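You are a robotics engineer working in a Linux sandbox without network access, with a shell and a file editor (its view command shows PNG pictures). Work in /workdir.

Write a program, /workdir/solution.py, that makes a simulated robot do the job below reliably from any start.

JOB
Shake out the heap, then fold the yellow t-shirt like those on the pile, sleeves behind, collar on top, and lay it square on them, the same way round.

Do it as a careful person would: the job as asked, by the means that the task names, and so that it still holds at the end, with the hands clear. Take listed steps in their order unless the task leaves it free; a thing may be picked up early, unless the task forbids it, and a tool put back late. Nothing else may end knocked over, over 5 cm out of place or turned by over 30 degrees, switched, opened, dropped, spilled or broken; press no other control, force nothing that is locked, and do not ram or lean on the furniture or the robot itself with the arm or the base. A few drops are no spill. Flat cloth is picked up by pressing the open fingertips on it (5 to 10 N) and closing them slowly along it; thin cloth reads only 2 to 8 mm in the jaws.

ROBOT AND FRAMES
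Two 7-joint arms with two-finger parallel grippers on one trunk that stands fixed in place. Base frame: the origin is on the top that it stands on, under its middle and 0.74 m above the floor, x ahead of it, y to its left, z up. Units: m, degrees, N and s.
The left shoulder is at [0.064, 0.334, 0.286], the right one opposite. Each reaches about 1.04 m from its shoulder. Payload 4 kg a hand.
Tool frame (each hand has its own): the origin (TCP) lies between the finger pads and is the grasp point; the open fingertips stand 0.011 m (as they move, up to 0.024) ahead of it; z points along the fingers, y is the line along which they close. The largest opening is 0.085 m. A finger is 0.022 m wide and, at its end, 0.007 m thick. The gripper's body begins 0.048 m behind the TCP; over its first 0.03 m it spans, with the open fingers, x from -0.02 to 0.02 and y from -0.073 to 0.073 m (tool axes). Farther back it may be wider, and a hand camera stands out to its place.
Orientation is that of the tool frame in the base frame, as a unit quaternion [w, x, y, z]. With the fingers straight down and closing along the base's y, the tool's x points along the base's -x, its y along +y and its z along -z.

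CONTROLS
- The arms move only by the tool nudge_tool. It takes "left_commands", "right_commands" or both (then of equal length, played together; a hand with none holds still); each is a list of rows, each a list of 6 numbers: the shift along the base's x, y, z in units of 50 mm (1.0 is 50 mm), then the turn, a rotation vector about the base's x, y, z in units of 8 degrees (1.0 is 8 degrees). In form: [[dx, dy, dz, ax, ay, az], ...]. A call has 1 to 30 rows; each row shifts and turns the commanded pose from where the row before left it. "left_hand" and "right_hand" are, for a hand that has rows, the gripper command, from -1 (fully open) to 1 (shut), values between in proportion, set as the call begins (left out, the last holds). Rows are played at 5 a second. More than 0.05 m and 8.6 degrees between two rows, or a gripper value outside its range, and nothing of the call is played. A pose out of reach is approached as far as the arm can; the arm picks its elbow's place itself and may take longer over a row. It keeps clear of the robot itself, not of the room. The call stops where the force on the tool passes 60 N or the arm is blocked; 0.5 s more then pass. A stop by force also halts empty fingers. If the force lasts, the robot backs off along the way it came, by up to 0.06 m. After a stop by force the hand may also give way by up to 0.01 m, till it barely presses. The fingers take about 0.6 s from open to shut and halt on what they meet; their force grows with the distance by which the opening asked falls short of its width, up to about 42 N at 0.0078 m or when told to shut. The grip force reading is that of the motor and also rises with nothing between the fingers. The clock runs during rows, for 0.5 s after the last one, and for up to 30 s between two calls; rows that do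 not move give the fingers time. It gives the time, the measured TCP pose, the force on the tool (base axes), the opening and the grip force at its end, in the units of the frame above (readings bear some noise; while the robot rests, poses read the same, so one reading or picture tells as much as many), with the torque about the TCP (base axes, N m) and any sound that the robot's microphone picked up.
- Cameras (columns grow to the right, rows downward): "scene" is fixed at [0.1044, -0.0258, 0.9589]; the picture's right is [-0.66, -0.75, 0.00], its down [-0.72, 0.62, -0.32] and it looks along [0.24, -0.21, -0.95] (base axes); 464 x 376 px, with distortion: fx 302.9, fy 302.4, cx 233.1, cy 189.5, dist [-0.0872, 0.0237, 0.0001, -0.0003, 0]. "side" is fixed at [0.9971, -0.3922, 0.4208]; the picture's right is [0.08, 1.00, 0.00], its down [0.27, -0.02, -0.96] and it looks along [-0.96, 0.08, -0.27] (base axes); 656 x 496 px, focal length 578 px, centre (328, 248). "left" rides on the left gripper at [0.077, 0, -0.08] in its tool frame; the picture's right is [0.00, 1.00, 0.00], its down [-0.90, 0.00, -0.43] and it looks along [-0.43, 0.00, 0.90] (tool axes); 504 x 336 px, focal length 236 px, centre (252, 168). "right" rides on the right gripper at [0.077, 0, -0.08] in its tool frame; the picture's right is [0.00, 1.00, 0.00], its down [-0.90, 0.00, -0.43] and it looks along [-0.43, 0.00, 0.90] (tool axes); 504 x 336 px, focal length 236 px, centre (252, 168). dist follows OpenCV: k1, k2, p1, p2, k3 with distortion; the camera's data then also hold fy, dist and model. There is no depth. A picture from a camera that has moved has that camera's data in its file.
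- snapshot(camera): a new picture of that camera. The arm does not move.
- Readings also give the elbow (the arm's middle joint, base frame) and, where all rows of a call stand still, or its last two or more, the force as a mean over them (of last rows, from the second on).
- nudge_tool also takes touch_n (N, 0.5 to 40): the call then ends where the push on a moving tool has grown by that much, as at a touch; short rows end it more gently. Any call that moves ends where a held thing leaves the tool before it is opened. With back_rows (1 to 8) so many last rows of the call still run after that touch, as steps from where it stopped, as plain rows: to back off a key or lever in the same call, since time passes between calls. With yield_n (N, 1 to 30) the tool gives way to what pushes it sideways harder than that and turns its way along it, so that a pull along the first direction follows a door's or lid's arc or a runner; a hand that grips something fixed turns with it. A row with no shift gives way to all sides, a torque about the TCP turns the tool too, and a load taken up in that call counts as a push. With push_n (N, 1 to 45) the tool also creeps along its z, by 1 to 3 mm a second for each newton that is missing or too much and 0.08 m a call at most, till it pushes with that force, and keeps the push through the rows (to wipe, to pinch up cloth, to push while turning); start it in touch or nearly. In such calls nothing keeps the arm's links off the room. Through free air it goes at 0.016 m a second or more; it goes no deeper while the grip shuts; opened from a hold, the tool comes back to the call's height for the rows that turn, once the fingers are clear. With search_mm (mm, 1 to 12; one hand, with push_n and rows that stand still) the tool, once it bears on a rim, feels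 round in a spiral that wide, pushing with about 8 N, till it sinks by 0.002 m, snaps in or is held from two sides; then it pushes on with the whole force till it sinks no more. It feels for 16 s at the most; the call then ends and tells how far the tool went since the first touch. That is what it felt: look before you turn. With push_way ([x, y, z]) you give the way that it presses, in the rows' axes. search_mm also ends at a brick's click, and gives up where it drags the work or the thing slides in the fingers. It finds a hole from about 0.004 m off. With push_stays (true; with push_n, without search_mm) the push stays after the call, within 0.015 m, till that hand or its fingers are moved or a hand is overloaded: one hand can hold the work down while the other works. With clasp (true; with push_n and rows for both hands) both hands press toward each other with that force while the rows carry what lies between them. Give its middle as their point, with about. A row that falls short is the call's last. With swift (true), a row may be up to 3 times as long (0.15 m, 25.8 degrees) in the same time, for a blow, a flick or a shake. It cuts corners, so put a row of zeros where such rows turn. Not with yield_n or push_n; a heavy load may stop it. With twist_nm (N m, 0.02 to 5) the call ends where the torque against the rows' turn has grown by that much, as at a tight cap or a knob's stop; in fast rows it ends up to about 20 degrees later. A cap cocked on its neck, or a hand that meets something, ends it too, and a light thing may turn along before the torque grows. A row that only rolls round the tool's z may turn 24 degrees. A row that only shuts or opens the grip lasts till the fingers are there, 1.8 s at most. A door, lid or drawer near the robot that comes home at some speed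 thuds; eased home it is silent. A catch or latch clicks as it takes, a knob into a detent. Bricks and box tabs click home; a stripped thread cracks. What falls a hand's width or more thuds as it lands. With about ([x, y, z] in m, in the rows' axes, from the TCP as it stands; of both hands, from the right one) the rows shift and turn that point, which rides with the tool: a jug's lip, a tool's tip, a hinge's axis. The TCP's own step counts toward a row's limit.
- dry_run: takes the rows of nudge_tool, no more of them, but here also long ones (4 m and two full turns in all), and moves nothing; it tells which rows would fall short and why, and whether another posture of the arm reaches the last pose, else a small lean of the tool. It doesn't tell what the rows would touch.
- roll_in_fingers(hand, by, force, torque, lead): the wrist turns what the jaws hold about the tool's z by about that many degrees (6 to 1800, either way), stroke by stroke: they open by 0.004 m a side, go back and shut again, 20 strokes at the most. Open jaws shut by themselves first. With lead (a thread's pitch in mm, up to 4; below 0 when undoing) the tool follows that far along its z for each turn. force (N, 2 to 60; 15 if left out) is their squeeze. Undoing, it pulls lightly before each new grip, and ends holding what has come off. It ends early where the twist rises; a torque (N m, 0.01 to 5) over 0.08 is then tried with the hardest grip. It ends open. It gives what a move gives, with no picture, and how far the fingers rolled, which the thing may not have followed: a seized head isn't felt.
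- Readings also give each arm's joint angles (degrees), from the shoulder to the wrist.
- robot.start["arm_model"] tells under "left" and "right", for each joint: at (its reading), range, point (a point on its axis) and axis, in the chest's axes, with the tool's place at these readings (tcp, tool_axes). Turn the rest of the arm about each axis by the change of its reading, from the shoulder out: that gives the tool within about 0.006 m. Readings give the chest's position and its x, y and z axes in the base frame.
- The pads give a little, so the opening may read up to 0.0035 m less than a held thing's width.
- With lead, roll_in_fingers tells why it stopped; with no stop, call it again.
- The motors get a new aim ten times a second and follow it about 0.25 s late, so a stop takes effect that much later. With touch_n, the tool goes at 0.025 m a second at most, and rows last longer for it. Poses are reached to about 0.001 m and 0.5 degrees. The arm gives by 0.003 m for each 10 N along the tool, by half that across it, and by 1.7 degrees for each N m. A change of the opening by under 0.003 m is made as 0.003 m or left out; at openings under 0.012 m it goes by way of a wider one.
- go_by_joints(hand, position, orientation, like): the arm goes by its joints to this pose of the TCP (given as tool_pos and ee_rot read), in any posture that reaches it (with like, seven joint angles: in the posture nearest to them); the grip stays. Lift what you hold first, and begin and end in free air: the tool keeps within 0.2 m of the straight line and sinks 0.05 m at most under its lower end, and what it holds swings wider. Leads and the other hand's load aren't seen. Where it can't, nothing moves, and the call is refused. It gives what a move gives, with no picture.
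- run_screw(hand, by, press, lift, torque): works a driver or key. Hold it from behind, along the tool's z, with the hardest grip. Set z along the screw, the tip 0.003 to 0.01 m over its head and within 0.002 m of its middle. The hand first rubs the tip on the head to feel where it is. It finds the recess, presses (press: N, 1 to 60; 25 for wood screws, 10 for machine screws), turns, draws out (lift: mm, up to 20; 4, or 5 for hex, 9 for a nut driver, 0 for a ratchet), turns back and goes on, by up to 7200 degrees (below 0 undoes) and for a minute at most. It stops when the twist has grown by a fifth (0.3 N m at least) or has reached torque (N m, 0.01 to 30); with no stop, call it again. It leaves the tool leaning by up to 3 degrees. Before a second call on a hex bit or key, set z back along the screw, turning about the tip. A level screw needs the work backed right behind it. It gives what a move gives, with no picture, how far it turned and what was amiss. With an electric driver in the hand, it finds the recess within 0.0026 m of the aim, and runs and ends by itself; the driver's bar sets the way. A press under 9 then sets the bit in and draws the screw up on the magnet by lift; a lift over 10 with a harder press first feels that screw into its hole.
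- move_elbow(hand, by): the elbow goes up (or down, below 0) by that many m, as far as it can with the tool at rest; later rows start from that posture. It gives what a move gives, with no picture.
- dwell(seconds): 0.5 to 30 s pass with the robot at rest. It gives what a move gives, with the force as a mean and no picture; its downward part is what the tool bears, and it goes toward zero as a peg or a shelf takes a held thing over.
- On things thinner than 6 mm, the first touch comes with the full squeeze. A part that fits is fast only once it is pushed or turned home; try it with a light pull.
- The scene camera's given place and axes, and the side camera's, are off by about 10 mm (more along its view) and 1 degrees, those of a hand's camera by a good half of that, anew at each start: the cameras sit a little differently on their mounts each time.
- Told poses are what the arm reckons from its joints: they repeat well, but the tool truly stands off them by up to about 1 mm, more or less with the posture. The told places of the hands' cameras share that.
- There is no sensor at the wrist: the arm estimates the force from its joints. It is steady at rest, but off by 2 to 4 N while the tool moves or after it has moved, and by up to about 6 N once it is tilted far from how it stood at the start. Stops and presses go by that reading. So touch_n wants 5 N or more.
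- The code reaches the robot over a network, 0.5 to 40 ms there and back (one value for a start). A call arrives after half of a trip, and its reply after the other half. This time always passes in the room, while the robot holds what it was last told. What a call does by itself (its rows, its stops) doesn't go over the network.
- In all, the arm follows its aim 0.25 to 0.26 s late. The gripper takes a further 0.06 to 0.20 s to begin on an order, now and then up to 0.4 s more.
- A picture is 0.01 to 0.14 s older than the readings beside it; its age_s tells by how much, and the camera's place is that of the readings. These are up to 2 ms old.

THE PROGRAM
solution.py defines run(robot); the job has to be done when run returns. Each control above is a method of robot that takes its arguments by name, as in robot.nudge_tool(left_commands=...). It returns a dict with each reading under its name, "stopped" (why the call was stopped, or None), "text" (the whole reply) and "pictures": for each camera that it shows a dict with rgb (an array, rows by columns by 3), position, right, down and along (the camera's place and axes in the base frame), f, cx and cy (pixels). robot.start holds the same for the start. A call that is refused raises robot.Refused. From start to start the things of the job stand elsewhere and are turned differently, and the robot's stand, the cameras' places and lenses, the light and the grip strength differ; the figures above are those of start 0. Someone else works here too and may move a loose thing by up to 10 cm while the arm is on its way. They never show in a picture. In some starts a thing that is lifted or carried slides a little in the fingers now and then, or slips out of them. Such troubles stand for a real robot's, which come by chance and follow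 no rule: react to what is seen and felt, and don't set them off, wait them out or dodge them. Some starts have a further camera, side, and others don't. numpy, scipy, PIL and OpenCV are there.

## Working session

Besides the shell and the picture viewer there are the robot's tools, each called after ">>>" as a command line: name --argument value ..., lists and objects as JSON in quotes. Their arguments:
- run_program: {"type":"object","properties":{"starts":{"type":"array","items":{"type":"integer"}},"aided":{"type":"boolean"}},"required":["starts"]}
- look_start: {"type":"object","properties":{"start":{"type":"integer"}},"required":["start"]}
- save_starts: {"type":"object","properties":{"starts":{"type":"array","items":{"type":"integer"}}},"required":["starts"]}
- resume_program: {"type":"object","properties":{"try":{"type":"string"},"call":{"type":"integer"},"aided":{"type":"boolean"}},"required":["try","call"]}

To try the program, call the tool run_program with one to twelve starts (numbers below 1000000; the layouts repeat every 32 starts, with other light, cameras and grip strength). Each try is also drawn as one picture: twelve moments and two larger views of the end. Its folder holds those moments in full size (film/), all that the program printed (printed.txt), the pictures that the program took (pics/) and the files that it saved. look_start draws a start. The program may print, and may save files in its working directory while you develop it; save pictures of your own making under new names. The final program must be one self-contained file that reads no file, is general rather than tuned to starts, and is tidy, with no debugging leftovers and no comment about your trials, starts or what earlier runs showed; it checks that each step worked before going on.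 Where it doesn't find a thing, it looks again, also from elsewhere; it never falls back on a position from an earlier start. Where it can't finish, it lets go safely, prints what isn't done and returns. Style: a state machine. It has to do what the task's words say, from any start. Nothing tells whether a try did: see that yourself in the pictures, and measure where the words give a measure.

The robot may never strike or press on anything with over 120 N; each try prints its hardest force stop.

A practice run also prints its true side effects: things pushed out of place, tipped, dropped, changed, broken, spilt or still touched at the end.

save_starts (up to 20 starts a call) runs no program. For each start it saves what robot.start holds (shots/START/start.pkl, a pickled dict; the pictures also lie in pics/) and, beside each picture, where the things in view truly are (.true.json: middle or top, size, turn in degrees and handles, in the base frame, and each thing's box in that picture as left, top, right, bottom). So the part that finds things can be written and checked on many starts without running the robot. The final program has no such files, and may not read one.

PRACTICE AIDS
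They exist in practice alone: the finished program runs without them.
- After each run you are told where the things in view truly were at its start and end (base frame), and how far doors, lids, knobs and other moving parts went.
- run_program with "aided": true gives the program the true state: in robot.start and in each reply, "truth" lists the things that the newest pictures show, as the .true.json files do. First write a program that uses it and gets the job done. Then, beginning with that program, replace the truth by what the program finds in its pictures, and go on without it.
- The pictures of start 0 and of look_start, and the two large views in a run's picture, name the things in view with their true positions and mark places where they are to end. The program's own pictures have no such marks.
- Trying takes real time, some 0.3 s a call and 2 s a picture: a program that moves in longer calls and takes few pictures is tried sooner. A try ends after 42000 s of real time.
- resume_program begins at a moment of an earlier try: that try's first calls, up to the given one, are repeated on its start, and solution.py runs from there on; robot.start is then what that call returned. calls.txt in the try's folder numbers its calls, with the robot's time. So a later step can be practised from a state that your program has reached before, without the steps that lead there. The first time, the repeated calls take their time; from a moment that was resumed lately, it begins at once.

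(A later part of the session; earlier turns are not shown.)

View /workdir/view/a.png

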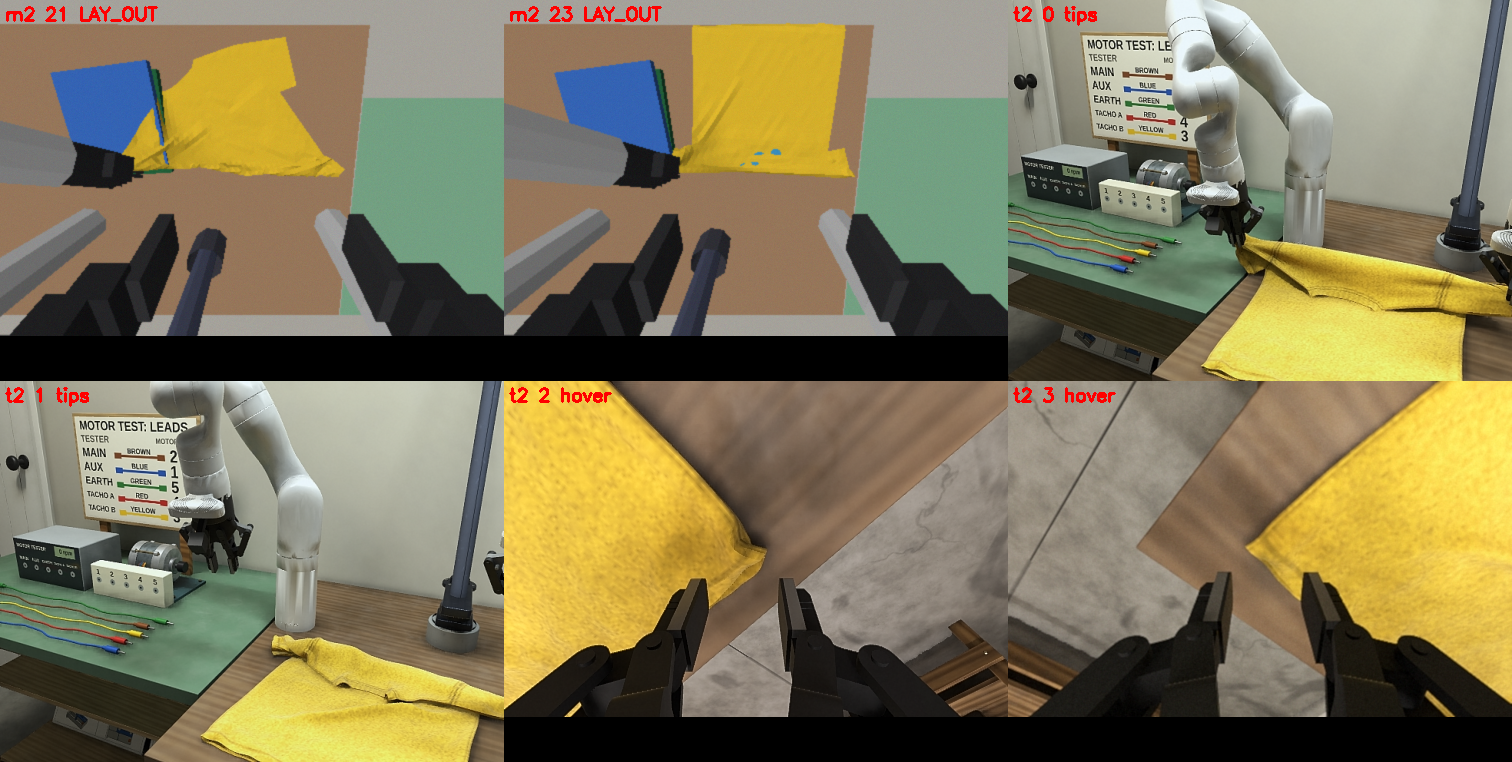

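```bash
cd /workdir; ls; ls dev; wc -l dev/final.py; cat dev/build.sh; cat dev/tail.py; cat dev/cfg_mock.py
```

```text
dev
mock
pics
runs
shots
solution.py
start0
view
base.py
build.sh
cfg_mock.py
clear.py
cloth.py
exp1.py
exp2.py
exp3.py
exp4.py
exp5.py
exp6.py
exp7.py
final.py
fitik.py
fitik2.py
jit.py
kin.py
kmock.py
mf.py
mock.py
montage.py
ort.py
piles.pkl
piles_all.pkl
render.py
show.py
t1.py
t2.py
t3.py
tail.py
1017 dev/final.py
#!/bin/sh
# build.sh cfg out
cd /workdir; cat dev/final.py dev/tail.py dev/cfg_$1.py > $2


# ======================================================== debug tail (not part of the deliverable)
import os, pickle, time as _time, traceback
_LOG = open('log.txt', 'w')
def say(*a): print(*a, file=_LOG, flush=True)
class Halt(Exception): pass
class Spy:
    def __init__(s, robot):
        s.r = robot; s.start = robot.start; s.Refused = robot.Refused; s.n = 0; s.t0 = _time.time(); s.log = []; s.job = None; s.last = robot.start; s.cams = list(robot.start['pictures']) or ['side', 'scene']
    def note(s, name, r, k):
        s.n += 1; s.last = r; a = Arms(s); a.readings = r
        extra = ' '.join(f'{x}={k[x]:.2g}' for x in k if x.endswith(('_hand', '_n')))
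        rows = max([len(k[x]) for x in k if x.endswith('commands')] or [0])
        say(s.n, s.job.state.name, name, rows, extra, 't', r.get('time'), 'real %.0f' % (_time.time() - s.t0), 'stop', r.get('stopped'))
        for h in HANDS:
            p = a.pose(h); say('     ', h[0], np.round(p[:3], 3).tolist(), np.round(p[3:]).astype(int).tolist(), r.get(h + '_opening'), r.get(h + '_ft_force'), [round(v) for v in r.get(h + '_joint angles')], 'e', np.round(r[h + '_elbow'], 2).tolist())
        for l in r['text'].split('\n'):
            if l and not l.startswith(('time', 'left', 'right', 'chest')): say('      #', l)
        return r
    def nudge_tool(s, **k):
        r = s.note('nudge', s.r.nudge_tool(**k), k)
        if WATCH(s.job.state, k): s.snapshot('side' if 'side' in s.cams else 'scene', 'w')
        return r
    def dwell(s, **k): return s.note('dwell', s.r.dwell(**k), k)
    def go_by_joints(s, **k):
        try: return s.note('joints', s.r.go_by_joints(**k), k)
        except s.Refused as e: s.n += 1; say(s.n, 'REFUSED', e); raise
    def move_elbow(s, **k): return s.note('elbow', s.r.move_elbow(**k), k)
    def snapshot(s, camera, tag=''):
        r = s.r.snapshot(camera=camera); s.n += 1; r = dict(r); truth = r.pop('truth', None)
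        say(s.n, 'snap', camera, tag, 'idx', len(s.log))
        for t in truth or []:
            if 'yellow t' in t['name']: say('      truth', t['own_corners'], t['neck'], t['lies_open'], t['top_z'])
            if 'blue t' in t['name'] and camera == 'left': say('      pile', t['centre'], t['yaw'] - 90)
        s.log.append((s.job.state.name + tag, camera, r['pictures'][camera], truth, {k: v for k, v in s.last.items() if k not in ('pictures', 'text')}))
        s.save()
        return r
    def save(s): pickle.dump(s.log, open('log.pkl', 'wb'))
def _traced(owner, name, show):
    f = owner[name] if isinstance(owner, dict) else getattr(owner, name)
    def g(*a, **k):
        r = f(*a, **k); say('   >', name, show(r, *a)); return r
    if isinstance(owner, dict): owner[name] = g
    else: setattr(owner, name, g)
_fr = lambda f: '%s %.1f' % (np.round(f.origin, 3).tolist(), f.heading)
_traced(globals(), 'lowest_tail', lambda r, *a: r.round(3))
_traced(globals(), 'rectangle', lambda r, *a: (_fr(r[0]), r[1].round(3)))
_traced(Shirt, 'fit', lambda r, *a: (round(r[0], 4), _fr(r[1]), 'print', a[0].shows_print))
_traced(Shirt, 'corner', lambda r, *a: (None if r is None else r.round(3), 'near', np.round(a[1], 3), round(a[2])))
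def _prof(sh, f):
    uv = f.uv(sh.points); out = []
    for v in np.arange(0.02, 0.48, 0.05):
        u = uv[np.abs(uv[:, 1] - v) < 0.003, 0]
        if len(u): out.append((int(u.min() * 1000), int(u.max() * 1000)))
    return out
_traced(Shirt, 'body_frame', lambda r, *a: (_fr(r), _prof(a[0], r), 'print', a[0].shows_print))
_traced(Job, 'collar_frame', lambda r, *a: _fr(r))
_traced(Job, 'cuff', lambda r, *a: np.round(r, 3))
class SpiedJob(Job):
    def step(s):
        say('STATE', s.state.name, 't', s.arms.time, 'face_up', s.face_up, 'span', s.span, 'grabs', s.grabs)
        if os.environ.get('STORE'): s.arms.robot.r.job = {k: (v.name if k == 'state' else (v.frame.origin, v.frame.heading, v.size) if k == 'pile' and v else v) for k, v in s.__dict__.items() if k not in ('arms', 'shirt')}; s.arms.robot.r.store(os.environ['STORE'] + '_' + s.state.name)
        s.seen = getattr(s, 'seen', []) + [s.state.name]
        if HALT(s) or s.state.name == os.environ.get('HALT'): raise Halt()
        super().step()
_print = print
def print(*a, **k):
    if 'file' not in k: say('PRINT', *a)
    _print(*a, **k)
def run(robot):
    spy = Spy(robot); job = spy.job = SpiedJob(spy)
    if os.environ.get('RESUME'):
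        d = dict(robot.job); d['state'] = State[d['state']]; d['pile'] = d['pile'] and Pile(Frame(*d['pile'][:2]), d['pile'][2]); d['seen'] = []; job.__dict__.update(d)
        job.shirt = Shirt(job.arms.look('right'))
    try:
        SETUP(job)
        job.run()
    except Halt: print('halted at', job.state.name)
    except Exception: print(traceback.format_exc())
    for c in spy.cams:
        if c in ('side', 'scene'): spy.snapshot(c, 'end')
WATCH = lambda state, k: False
HALT = lambda job: job.seen.count('RECOVER') > int(os.environ.get('REC', 0))
def SETUP(job):
    job.heaped = False
    exec(os.environ.get('DO', ''))
```

```bash
cd /workdir; sed -n 1,520p dev/final.py
```

```text
"""Shake out a heaped t-shirt, fold it, and lay it on the pile of folded shirts.

The job is a state machine (class Job):

  SURVEY      find the shirt and the pile
  PICK_UP     take the heap anywhere, lift it and shake it out
  REGRASP     hand over hand, take the lowest point, until two corners are held
  LAY_OUT     shake the shirt between the hands, draw it onto the table, read its outline
  TAKE_TIPS   take both sleeve tips; laying it out by them bares the hem
  TAKE_HEM    take both hem corners
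  TURN_OVER   if it would come to lie face up: lay it crosswise and change hands
  DRAPE       lay it flat and face down, hem toward the robot
  FOLD_LEFT, FOLD_RIGHT   fold each side with its sleeve onto the back
  FOLD_HALF   bring the hem up to the shoulders
  STACK       take the packet by its shoulders and turn it over onto the pile
  INSPECT     compare it with the pile
  RECOVER     after a setback, begin again from what is still held

Lengths are in m and angles in degrees. A pose is [x, y, z, yaw, lean x, lean y]: the place of
the fingertips, the heading of the hand's camera side (the jaws close at right angles to it),
and how far the fingers point away from straight down, toward x and toward y.
"""
from contextlib import suppress
from enum import Enum, auto

import cv2
import numpy as np
from scipy import ndimage
from scipy.spatial.transform import Rotation

# The robot and its table.
HANDS = ("left", "right")
SIGN = {"left": 1, "right": -1}
OTHER = {"left": "right", "right": "left"}
SHOULDER = {"left": np.array([0.06, 0.33, 0.286]), "right": np.array([0.06, -0.33, 0.286])}
TIP_AHEAD = 0.024       # shut fingertips ahead of the TCP
WRIST_BEHIND = 0.334    # wrist behind the fingertips
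OPEN = 0.085
EMPTY = 0.0008          # shut jaws that read less than this hold nothing
FREE_ROWS = 212         # rows of a hand's picture that its own fingers leave free
TABLE_FRONT = 0.55
TABLE_RIGHT = -0.38
HANG_X = 0.44           # the shirt is hung up here, on the middle line, over the table
TIME_LIMIT = 430.0

# The shirt, lying flat: u across it, v from the hem toward the collar.
HEM, ARMPIT, CUFF = (0.175, 0.0), (0.173, 0.285), (0.214, 0.283)
TIP, SHOULDER_SEAM, NECK = (0.253, 0.385), (0.15, 0.443), (0.056, 0.478)
CLOTH_STIFFNESS = 230   # N/m, between two hands
PILE_TOP = 0.041


class Setback(Exception):
    """A step did not work, but the job can be taken up again."""


class GiveUp(Exception):
    """The job cannot be finished."""


# ---------------------------------------------------------------- geometry

def unit(heading):
    return np.array([np.cos(np.radians(heading)), np.sin(np.radians(heading))])


def heading_of(vector):
    return np.degrees(np.arctan2(vector[1], vector[0]))


def nearest_angle(angle, near, period=360):
    return near + (angle - near + period / 2) % period - period / 2


def pose(x, y, z, yaw=0.0, lean_x=0.0, lean_y=0.0):
    return np.array([x, y, z, yaw, lean_x, lean_y], float)


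def raised(place, by):
    return place + pose(0, 0, by)


def at_height(place, z):
    return raised(place, z - place[2])


def orientation(place):
    lean = Rotation.from_rotvec([place[5], -place[4], 0], degrees=True)
    return lean * Rotation.from_euler("xz", [180, place[3]], degrees=True)


def finger_axis(place):
    return orientation(place).apply([0, 0, 1])


def wrist_of(place):
    return place[:3] - WRIST_BEHIND * finger_axis(place)


def level(hand, x, y, z, lean=88):
    """A pose with the fingers about level, pointing at the other hand's side, camera on top."""
    return pose(x, y, z, -90 * SIGN[hand], 0, -lean * SIGN[hand])


def beyond_reach(hand, place):
    """By how much the wrist would be too near to its shoulder or too far from it."""
    distance = np.linalg.norm(wrist_of(place) - SHOULDER[hand])
    return max(0.255 - distance, distance - 0.7, 0)


def leaned_into_reach(hand, place, heading):
    """The pose, leaned along a heading as little as brings it within reach, or as near as may be."""
    leaned = [place + pose(0, 0, 0, 0, *(lean * unit(heading))) for lean in sorted(range(-27, 28, 3), key=abs)]
    return min(leaned, key=lambda place: beyond_reach(hand, place))


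def pinch_pose(hand, point, closing):
    """A reachable pose at a point of the table whose jaws close about along a heading."""
    toward = heading_of(point - SHOULDER[hand][:2])
    for off in (0, 20, -20, 40, -40, 60, -60, 90):
        yaw = nearest_angle(closing + off + 90, toward, 180)
        place = leaned_into_reach(hand, pose(*point, 0, yaw), yaw)
        if not beyond_reach(hand, place):
            return place
    raise Setback("the cloth lies out of reach")


class Frame:
    """Axes on the table: v along a heading, u to the left of it."""

    def __init__(self, origin, heading):
        self.origin, self.heading = np.array(origin, float), heading
        self.axes = np.array([unit(heading + 90), unit(heading)])

    def xy(self, uv):
        return self.origin + np.asarray(uv) @ self.axes

    def uv(self, xy):
        return (np.asarray(xy)[..., :2] - self.origin) @ self.axes.T

    def shifted(self, u, v, turn=0.0):
        return Frame(self.xy((u, v)), self.heading + turn)

    def pose(self, u, v, z, yaw=0.0, lean_u=0.0, lean_v=0.0):
        return pose(*self.xy((u, v)), z, self.heading + yaw, *(np.array([lean_u, lean_v]) @ self.axes))


# ---------------------------------------------------------------- seeing

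def colour_ratios(picture):
    """Logarithms of red over green and of blue over green, and the green itself."""
    rgb = cv2.GaussianBlur(picture["rgb"].astype(np.float32), (0, 0), 0.6) + 6
    return np.log(rgb[..., 0] / rgb[..., 1]), np.log(rgb[..., 2] / rgb[..., 1]), rgb[..., 1]


def yellow(picture):
    red, blue, green = colour_ratios(picture)
    plain = -blue - 1.5 * np.abs(red - 0.15) > 0.5
    glaring = (green > 225) & (-blue > 0.15) & (-blue > 3.5 * red) & (red > -0.05)
    return plain | glaring


def project(picture, points):
    """Columns and rows at which points show in a picture."""
    rays = points - picture["position"]
    scale = picture["f"] / np.maximum(rays @ picture["along"], 1e-3)
    return picture["cx"] + scale * (rays @ picture["right"]), picture["cy"] + scale * (rays @ picture["down"])


def largest_part(mask):
    labels, count = ndimage.label(mask)
    if count == 0:
        return mask
    return labels == 1 + np.argmax(np.bincount(labels.ravel())[1:])


class TopView:
    """A picture laid onto a level plane, as a grid over the table."""

    CELL = 0.002
    CORNER = np.array([-0.1, -0.55])
    SHAPE = (400, 650)

    def __init__(self, picture, height):
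        cells = np.moveaxis(np.indices(self.SHAPE), 0, -1) * self.CELL + self.CORNER
        columns, rows = project(picture, np.dstack([cells, np.full(self.SHAPE, height)]))
        self.maps = columns.astype(np.float32), rows.astype(np.float32)

    def sample(self, image):
        return cv2.remap(image.astype(np.float32), *self.maps, cv2.INTER_LINEAR)

    def blob(self, mask):
        """The largest patch of a picture's mask, on the grid and without holes."""
        patch = largest_part(ndimage.binary_opening(self.sample(mask) > 0.5, iterations=2))
        return ndimage.binary_fill_holes(patch)

    def points(self, cells):
        return np.argwhere(cells) * self.CELL + self.CORNER


class Shirt:
    """The yellow cloth as one picture shows it from above."""

    def __init__(self, picture, height=0.008):
        view = TopView(picture, height)
        self.cells = view.blob(yellow(picture))
        self.points = view.points(self.cells)
        self.area = len(self.points) * TopView.CELL ** 2
        red, blue, _ = colour_ratios(picture)
        print_cells = (view.sample(blue - red) > 0.2) & self.cells
        self.shows_print = print_cells.sum() * TopView.CELL ** 2 > 1.5e-4

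    def corner(self, near, outward, radius=0.06):
        """The point near a place that lies farthest along a heading, or None."""
        points = self.points[np.linalg.norm(self.points - near, axis=1) < radius]
        if len(points) < 30:
            return None
        reach = points @ unit(outward)
        tip = points[reach > reach.max() - 0.004].mean(axis=0)
        return tip + (reach.max() - tip @ unit(outward)) * unit(outward)

    def fit(self, outline, frame):
        """Lay an outline on the cloth's edge, starting from a frame: the misfit and its frame."""
        gap = ndimage.distance_transform_edt(self.cells == ndimage.binary_erosion(self.cells))
        gap = np.minimum(gap * TopView.CELL, 0.04)
        dots = np.concatenate([np.linspace(a, b, int(np.linalg.norm(b - a) / 0.015) + 1, endpoint=False)
                               for a, b in zip(outline, outline[1:])])
        dots = dots[dots[:, 1] > 0.11]
        shifts = np.mgrid[-0.06:0.061:0.005, -0.11:0.031:0.005].reshape(2, -1).T
        best = np.inf, frame
        for turn in range(-18, 19, 2):
            turned = frame.shifted(0, 0, turn)
            places = turned.xy(shifts[:, None] + dots)
            cells = np.clip(np.rint((places - TopView.CORNER) / TopView.CELL), 0, np.array(TopView.SHAPE) - 1)
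            misfit = gap[tuple(cells.astype(int).T)].T
            misfit = np.where(places[..., 0] > TABLE_FRONT + 0.03, np.minimum(misfit, 0.015), misfit).mean(axis=1)
            if misfit.min() < best[0]:
                best = misfit.min(), turned.shifted(*shifts[misfit.argmin()])
        return best

    def span(self, frame, v):
        """The least and the greatest u of the cloth at a v of a frame."""
        uv = frame.uv(self.points)
        across = uv[np.abs(uv[:, 1] - v) < 0.003, 0]
        if len(across) == 0:
            raise Setback("the shirt is shorter than it should be")
        return np.array([across.min(), across.max()])

    def body_frame(self, heading):
        """The frame of a shirt that lies hem first, from the middle of its hem along its sides."""
        frame = Frame(self.points.mean(axis=0), heading)
        for _ in range(2):
            frame = frame.shifted(0, np.percentile(frame.uv(self.points)[:, 1], 0.5))
            stations = np.arange(0.04, 0.22, 0.01)
            slope, offset = np.polyfit(stations, [self.span(frame, v).mean() for v in stations], 1)
            frame = frame.shifted(offset, 0, np.degrees(np.arctan(slope)))
        return frame


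def rectangle(points, heading):
    """The frame at the middle of the rectangle round some points, and its width and length."""
    angle = cv2.minAreaRect((points * 1000).astype(np.float32))[2]
    frame = Frame(points.mean(axis=0), nearest_angle(angle, heading, 90))
    low, high = np.percentile(frame.uv(points), [0.2, 99.8], axis=0)
    return frame.shifted(*(low + high) / 2), high - low


class Pile:
    """The top shirt of the pile; its frame's v points away from the collar."""

    def __init__(self, frame, size):
        self.frame, self.size = frame, size
        self.corners = frame.xy(np.array([[1, 1], [1, -1], [-1, -1], [-1, 1]]) * size / 2)

    @classmethod
    def find(cls, picture):
        view = TopView(picture, PILE_TOP - 0.006)
        red, blue, _ = colour_ratios(picture)
        on_table = project(picture, np.array([[HANG_X, TABLE_RIGHT + 0.1, 0.0]]))[0][0]
        dyed = (red < -0.25) & (blue - red > 0.3)
        dyed[:, max(int(on_table), 0):] = False
        cells = view.blob(dyed)
        if cells.sum() * TopView.CELL ** 2 < 0.03:
            return None
        top_colour = np.median(view.sample(blue)[cells])
        points = view.points(view.blob(dyed & (np.abs(blue - top_colour) < 0.4)))
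        if len(points) * TopView.CELL ** 2 < 0.03:
            return None
        frame, size = rectangle(points, 0)
        return cls(frame, size) if 0.17 < size.min() and size.max() < 0.3 else None


def hanging_cloth(pictures, y):
    """The points of space below the hanging place that every picture shows as yellow cloth."""
    cell = 0.004
    grid = np.moveaxis(np.mgrid[HANG_X - 0.16:HANG_X + 0.16:cell, y - 0.14:y + 0.14:cell, 0.05:0.6:cell], 0, -1)
    cloth = np.ones(grid.shape[:3], bool)
    for picture in pictures:
        mask = largest_part(ndimage.binary_opening(yellow(picture)[:FREE_ROWS]))
        mask = ndimage.binary_dilation(ndimage.binary_fill_holes(mask))
        columns, rows = (np.rint(a).astype(int) for a in project(picture, grid))
        seen = (columns >= 0) & (columns < mask.shape[1]) & (rows >= 0) & (rows < mask.shape[0])
        cloth &= seen & mask[np.where(seen, rows, 0), np.where(seen, columns, 0)]
    return grid[largest_part(cloth)]


def lowest_tail(cloth):
    """The middle of the lowest few centimetres of hanging cloth, at the height of its end."""
    bottom = np.partition(cloth[:, 2], 3)[3]
    end = cloth[cloth[:, 2] <= bottom + 0.005]
    end = end[np.argmin(np.linalg.norm(end - np.median(end, axis=0), axis=1))]
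    tail = cloth[(cloth[:, 2] < bottom + 0.03) & (np.linalg.norm(cloth[:, :2] - end[:2], axis=1) < 0.035)]
    return np.r_[(tail[:, :2].mean(axis=0) + end[:2]) / 2, bottom]


def mirrored(point):
    return -point[0], point[1]


def hung_from(left, right, between):
    """The part of the shirt's outline between two held corners, in the frame of the hands."""
    left, right, between = np.array(left), np.array(right), np.array(between)
    across = (left - right) / np.linalg.norm(left - right)
    points = np.vstack([left, between, right]) - (left + right) / 2
    return np.c_[points @ across, np.abs(points @ [-across[1], across[0]])]


_SLEEVE_AND_COLLAR = [ARMPIT, CUFF, TIP, SHOULDER_SEAM, NECK, mirrored(NECK), mirrored(SHOULDER_SEAM)]
BY_HEM_CORNER_AND_TIP = hung_from(HEM, mirrored(TIP), _SLEEVE_AND_COLLAR)
BY_TIPS = hung_from(TIP, mirrored(TIP), [CUFF, ARMPIT, HEM, mirrored(HEM), mirrored(ARMPIT), mirrored(CUFF)])


# ---------------------------------------------------------------- moving

class Arms:
    """Both arms, moved by poses of the fingertips."""

    def __init__(self, robot):
        self.robot, self.readings = robot, robot.start

    @property
    def time(self):
        return self.readings["time"]

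    def pose(self, hand):
        w, x, y, z = self.readings[hand + "_ee_rot"]
        turn = Rotation.from_quat([x, y, z, w])
        axis = turn.apply([0, 0, 1])
        lean = np.degrees(np.arccos(np.clip(-axis[2], -1, 1))) * unit(heading_of(axis))
        place = pose(*(self.readings[hand + "_tool_pos"] + TIP_AHEAD * axis), 0, *lean)
        yaw = heading_of((Rotation.from_rotvec([lean[1], -lean[0], 0], degrees=True).inv() * turn).apply([1, 0, 0]))
        # Of the yaws a full turn apart, the one that the wrist's last joint stands at.
        toward = heading_of(place[:2] - SHOULDER[hand][:2])
        place[3] = nearest_angle(yaw, toward - SIGN[hand] * self.readings[hand + "_joint angles"][6])
        return place

    def holds(self, hand):
        return EMPTY < self.readings[hand + "_opening"] < 0.02

    def expect_hold(self, *hands):
        for hand in hands:
            if not self.holds(hand):
                raise Setback(f"the {hand} hand holds no cloth")

    def tension(self):
        """How hard the cloth draws the hands toward each other."""
        return (self.readings["right_ft_force"][1] - self.readings["left_ft_force"][1]) / 2

    def look(self, camera):
        return self.robot.snapshot(camera=camera)["pictures"][camera]

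    def _call(self, control, **arguments):
        try:
            self.readings = control(**arguments)
        except self.robot.Refused as refusal:
            raise Setback(f"a move was refused ({refusal})") from None
        if self.readings["stopped"] and "touch_n" not in arguments:
            raise Setback(f"a move was stopped ({self.readings['stopped']})")

    def _play(self, rows, widths, **options):
        for hand, width in widths.items():
            options[hand + "_hand"] = float(np.clip(1 - 2 * width / OPEN, -1, 1))
        for first in range(0, max(map(len, rows.values())), 30):
            commands = {hand + "_commands": np.asarray(part[first:first + 30], float).tolist()
                        for hand, part in rows.items()}
            self._call(self.robot.nudge_tool, **commands, **options)

    def move(self, paths, widths=None, step=0.09, turn=20, **options):
        """Lead each hand through its poses, in step, by at most so much a row."""
        widths = widths or {}
        paths = {**{hand: [self.pose(hand)] for hand in widths}, **paths}
        here = {hand: self.pose(hand) for hand in paths}
        rows = {hand: [] for hand in paths}
        for leg in range(max(map(len, paths.values()))):
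            goals = {hand: path[min(leg, len(path) - 1)] for hand, path in paths.items()}
            count = max(max(np.linalg.norm(goal[:3] - here[hand][:3]) / step,
                            np.linalg.norm(goal[3:] - here[hand][3:]) / turn) for hand, goal in goals.items())
            for hand, goal in goals.items():
                places = np.linspace(here[hand], goal, max(int(np.ceil(count)), 1) + 1)
                rows[hand] += [self._row(a, b) for a, b in zip(places, places[1:])]
            here = goals
        if step > 0.045 or turn > 8:
            options["swift"] = True
        self._play(rows, widths, **options)

    @staticmethod
    def _row(start, end):
        shift = end[:3] - start[:3] - TIP_AHEAD * (finger_axis(end) - finger_axis(start))
        turn = (orientation(end) * orientation(start).inv()).as_rotvec(degrees=True)
        return np.r_[shift / 0.05, turn / 8]

    def grip(self, hands, width, **options):
        self._play({hand: np.zeros((1, 6)) for hand in hands}, dict.fromkeys(hands, width), **options)

    def wait(self, seconds):
        self._call(self.robot.dwell, seconds=seconds)

    def shake(self, hands, height, times=2):
        down, up = [0, 0, -height / 0.05, 0, 0, 0], [0, 0, height / 0.05, 0, 0, 0]
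        self._play({hand: [down, up] * times for hand in hands}, {}, swift=True)
        self.expect_hold(*hands)

    def raise_elbows(self, hands, limit=35):
        """Bring up an elbow that has swung far round the line from shoulder to wrist."""
        for hand in hands:
            line = wrist_of(self.pose(hand)) - SHOULDER[hand]
            out = np.cross(line, self.readings[hand + "_elbow"] - SHOULDER[hand])
            upright = np.cross(line, [0, 0, 1])
            if out @ upright < np.cos(np.radians(limit)) * np.linalg.norm(out) * np.linalg.norm(upright):
                self._call(self.robot.move_elbow, hand=hand, by=0.3)

    def unwind(self, hands):
        """Undo the twist that an upright upper arm gathers between its first and third joints."""
        self.raise_elbows(hands)
        for hand in hands:
            angles = list(self.readings[hand + "_joint angles"])
            if abs(angles[2]) > 30 and abs(angles[1]) < 25:
                angles[:3] = nearest_angle(angles[0] - angles[2], 0), 0, 0
                with suppress(self.robot.Refused):
                    self.readings = self.robot.go_by_joints(hand=hand, position=self.readings[hand + "_tool_pos"],
                                                            orientation=self.readings[hand + "_ee_rot"], like=angles)

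    def hover(self, places, width, via=None, height=0.07):
        """Bring the opened hands above their places."""
        via = via or {}
        self.move({hand: via.get(hand, []) + [raised(place, height)] for hand, place in places.items()},
                  dict.fromkeys(places, width))
        self.raise_elbows(places)

    def pinch(self, places, slack=None):
        """Press the fingertips on flat cloth and close them along it, shifting by the slack."""
        self.move({hand: [raised(place, 0.003 + 0.011 * np.sin(np.radians(np.linalg.norm(place[4:]))))]
                   for hand, place in places.items()}, step=0.035, turn=8)
        rows = {hand: np.zeros((3, 6)) for hand in places}
        for hand, shift in (slack or {}).items():
            rows[hand][2, :2] = shift / 0.05
        self._play(rows, {}, push_n=7)
        self.grip(places, 0, push_n=7)

    def let_go(self, paths, width=0.024):
        """Open a little and follow paths that stroke the pinched cloth flat."""
        self.grip(paths, width)
        self.move(paths, step=0.06)


# ---------------------------------------------------------------- the job

class State(Enum):
    SURVEY = auto()
    PICK_UP = auto()
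    REGRASP = auto()
    LAY_OUT = auto()
    TAKE_TIPS = auto()
    TAKE_HEM = auto()
    TURN_OVER = auto()
    DRAPE = auto()
    FOLD_LEFT = auto()
    FOLD_RIGHT = auto()
    FOLD_HALF = auto()
    STACK = auto()
    INSPECT = auto()
    RECOVER = auto()
    DONE = auto()


class Job:
    """Each state is the method of its name, which returns the next state."""

    TABLE_VIEW = pose(0.38, -0.13, 0.445, 0, 5)
    PACKET_VIEW = pose(0.4, -0.13, 0.33, 0, 7)
    PILE_VIEW = pose(0.32, 0.27, 0.336, 0, 11)
    DRAPE_HEADING = -6

    def __init__(self, robot):
        self.arms = Arms(robot)
        self.state = State.SURVEY
        self.pile = None        # the pile, as last seen
        self.shirt = None       # the shirt, as last seen
        self.heaped = True      # the shirt still lies as it was found
        self.holder = None      # the hand by which the shirt hangs
        self.grabs = 0          # lowest points taken since it was picked up
        self.span = None        # distance of the hands at which it is just taut
        self.targets = {}       # corners to take next: hand -> (point, outward heading)
        self.face_up = False    # draped by its hem as it is, it would lie face up

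    def run(self):
        try:
            while self.state is not State.DONE:
                if self.arms.time > TIME_LIMIT:
                    raise GiveUp("the time is up")
                self.step()
            print("The shirt lies folded on the pile.")
        except GiveUp as reason:
            self.put_down()
            print(f"Not done: the shirt is not neatly folded on the pile; {reason} ({self.state.name}).")

    def step(self):
        try:
            self.state = getattr(self, self.state.name.lower())()
        except Setback as setback:
```

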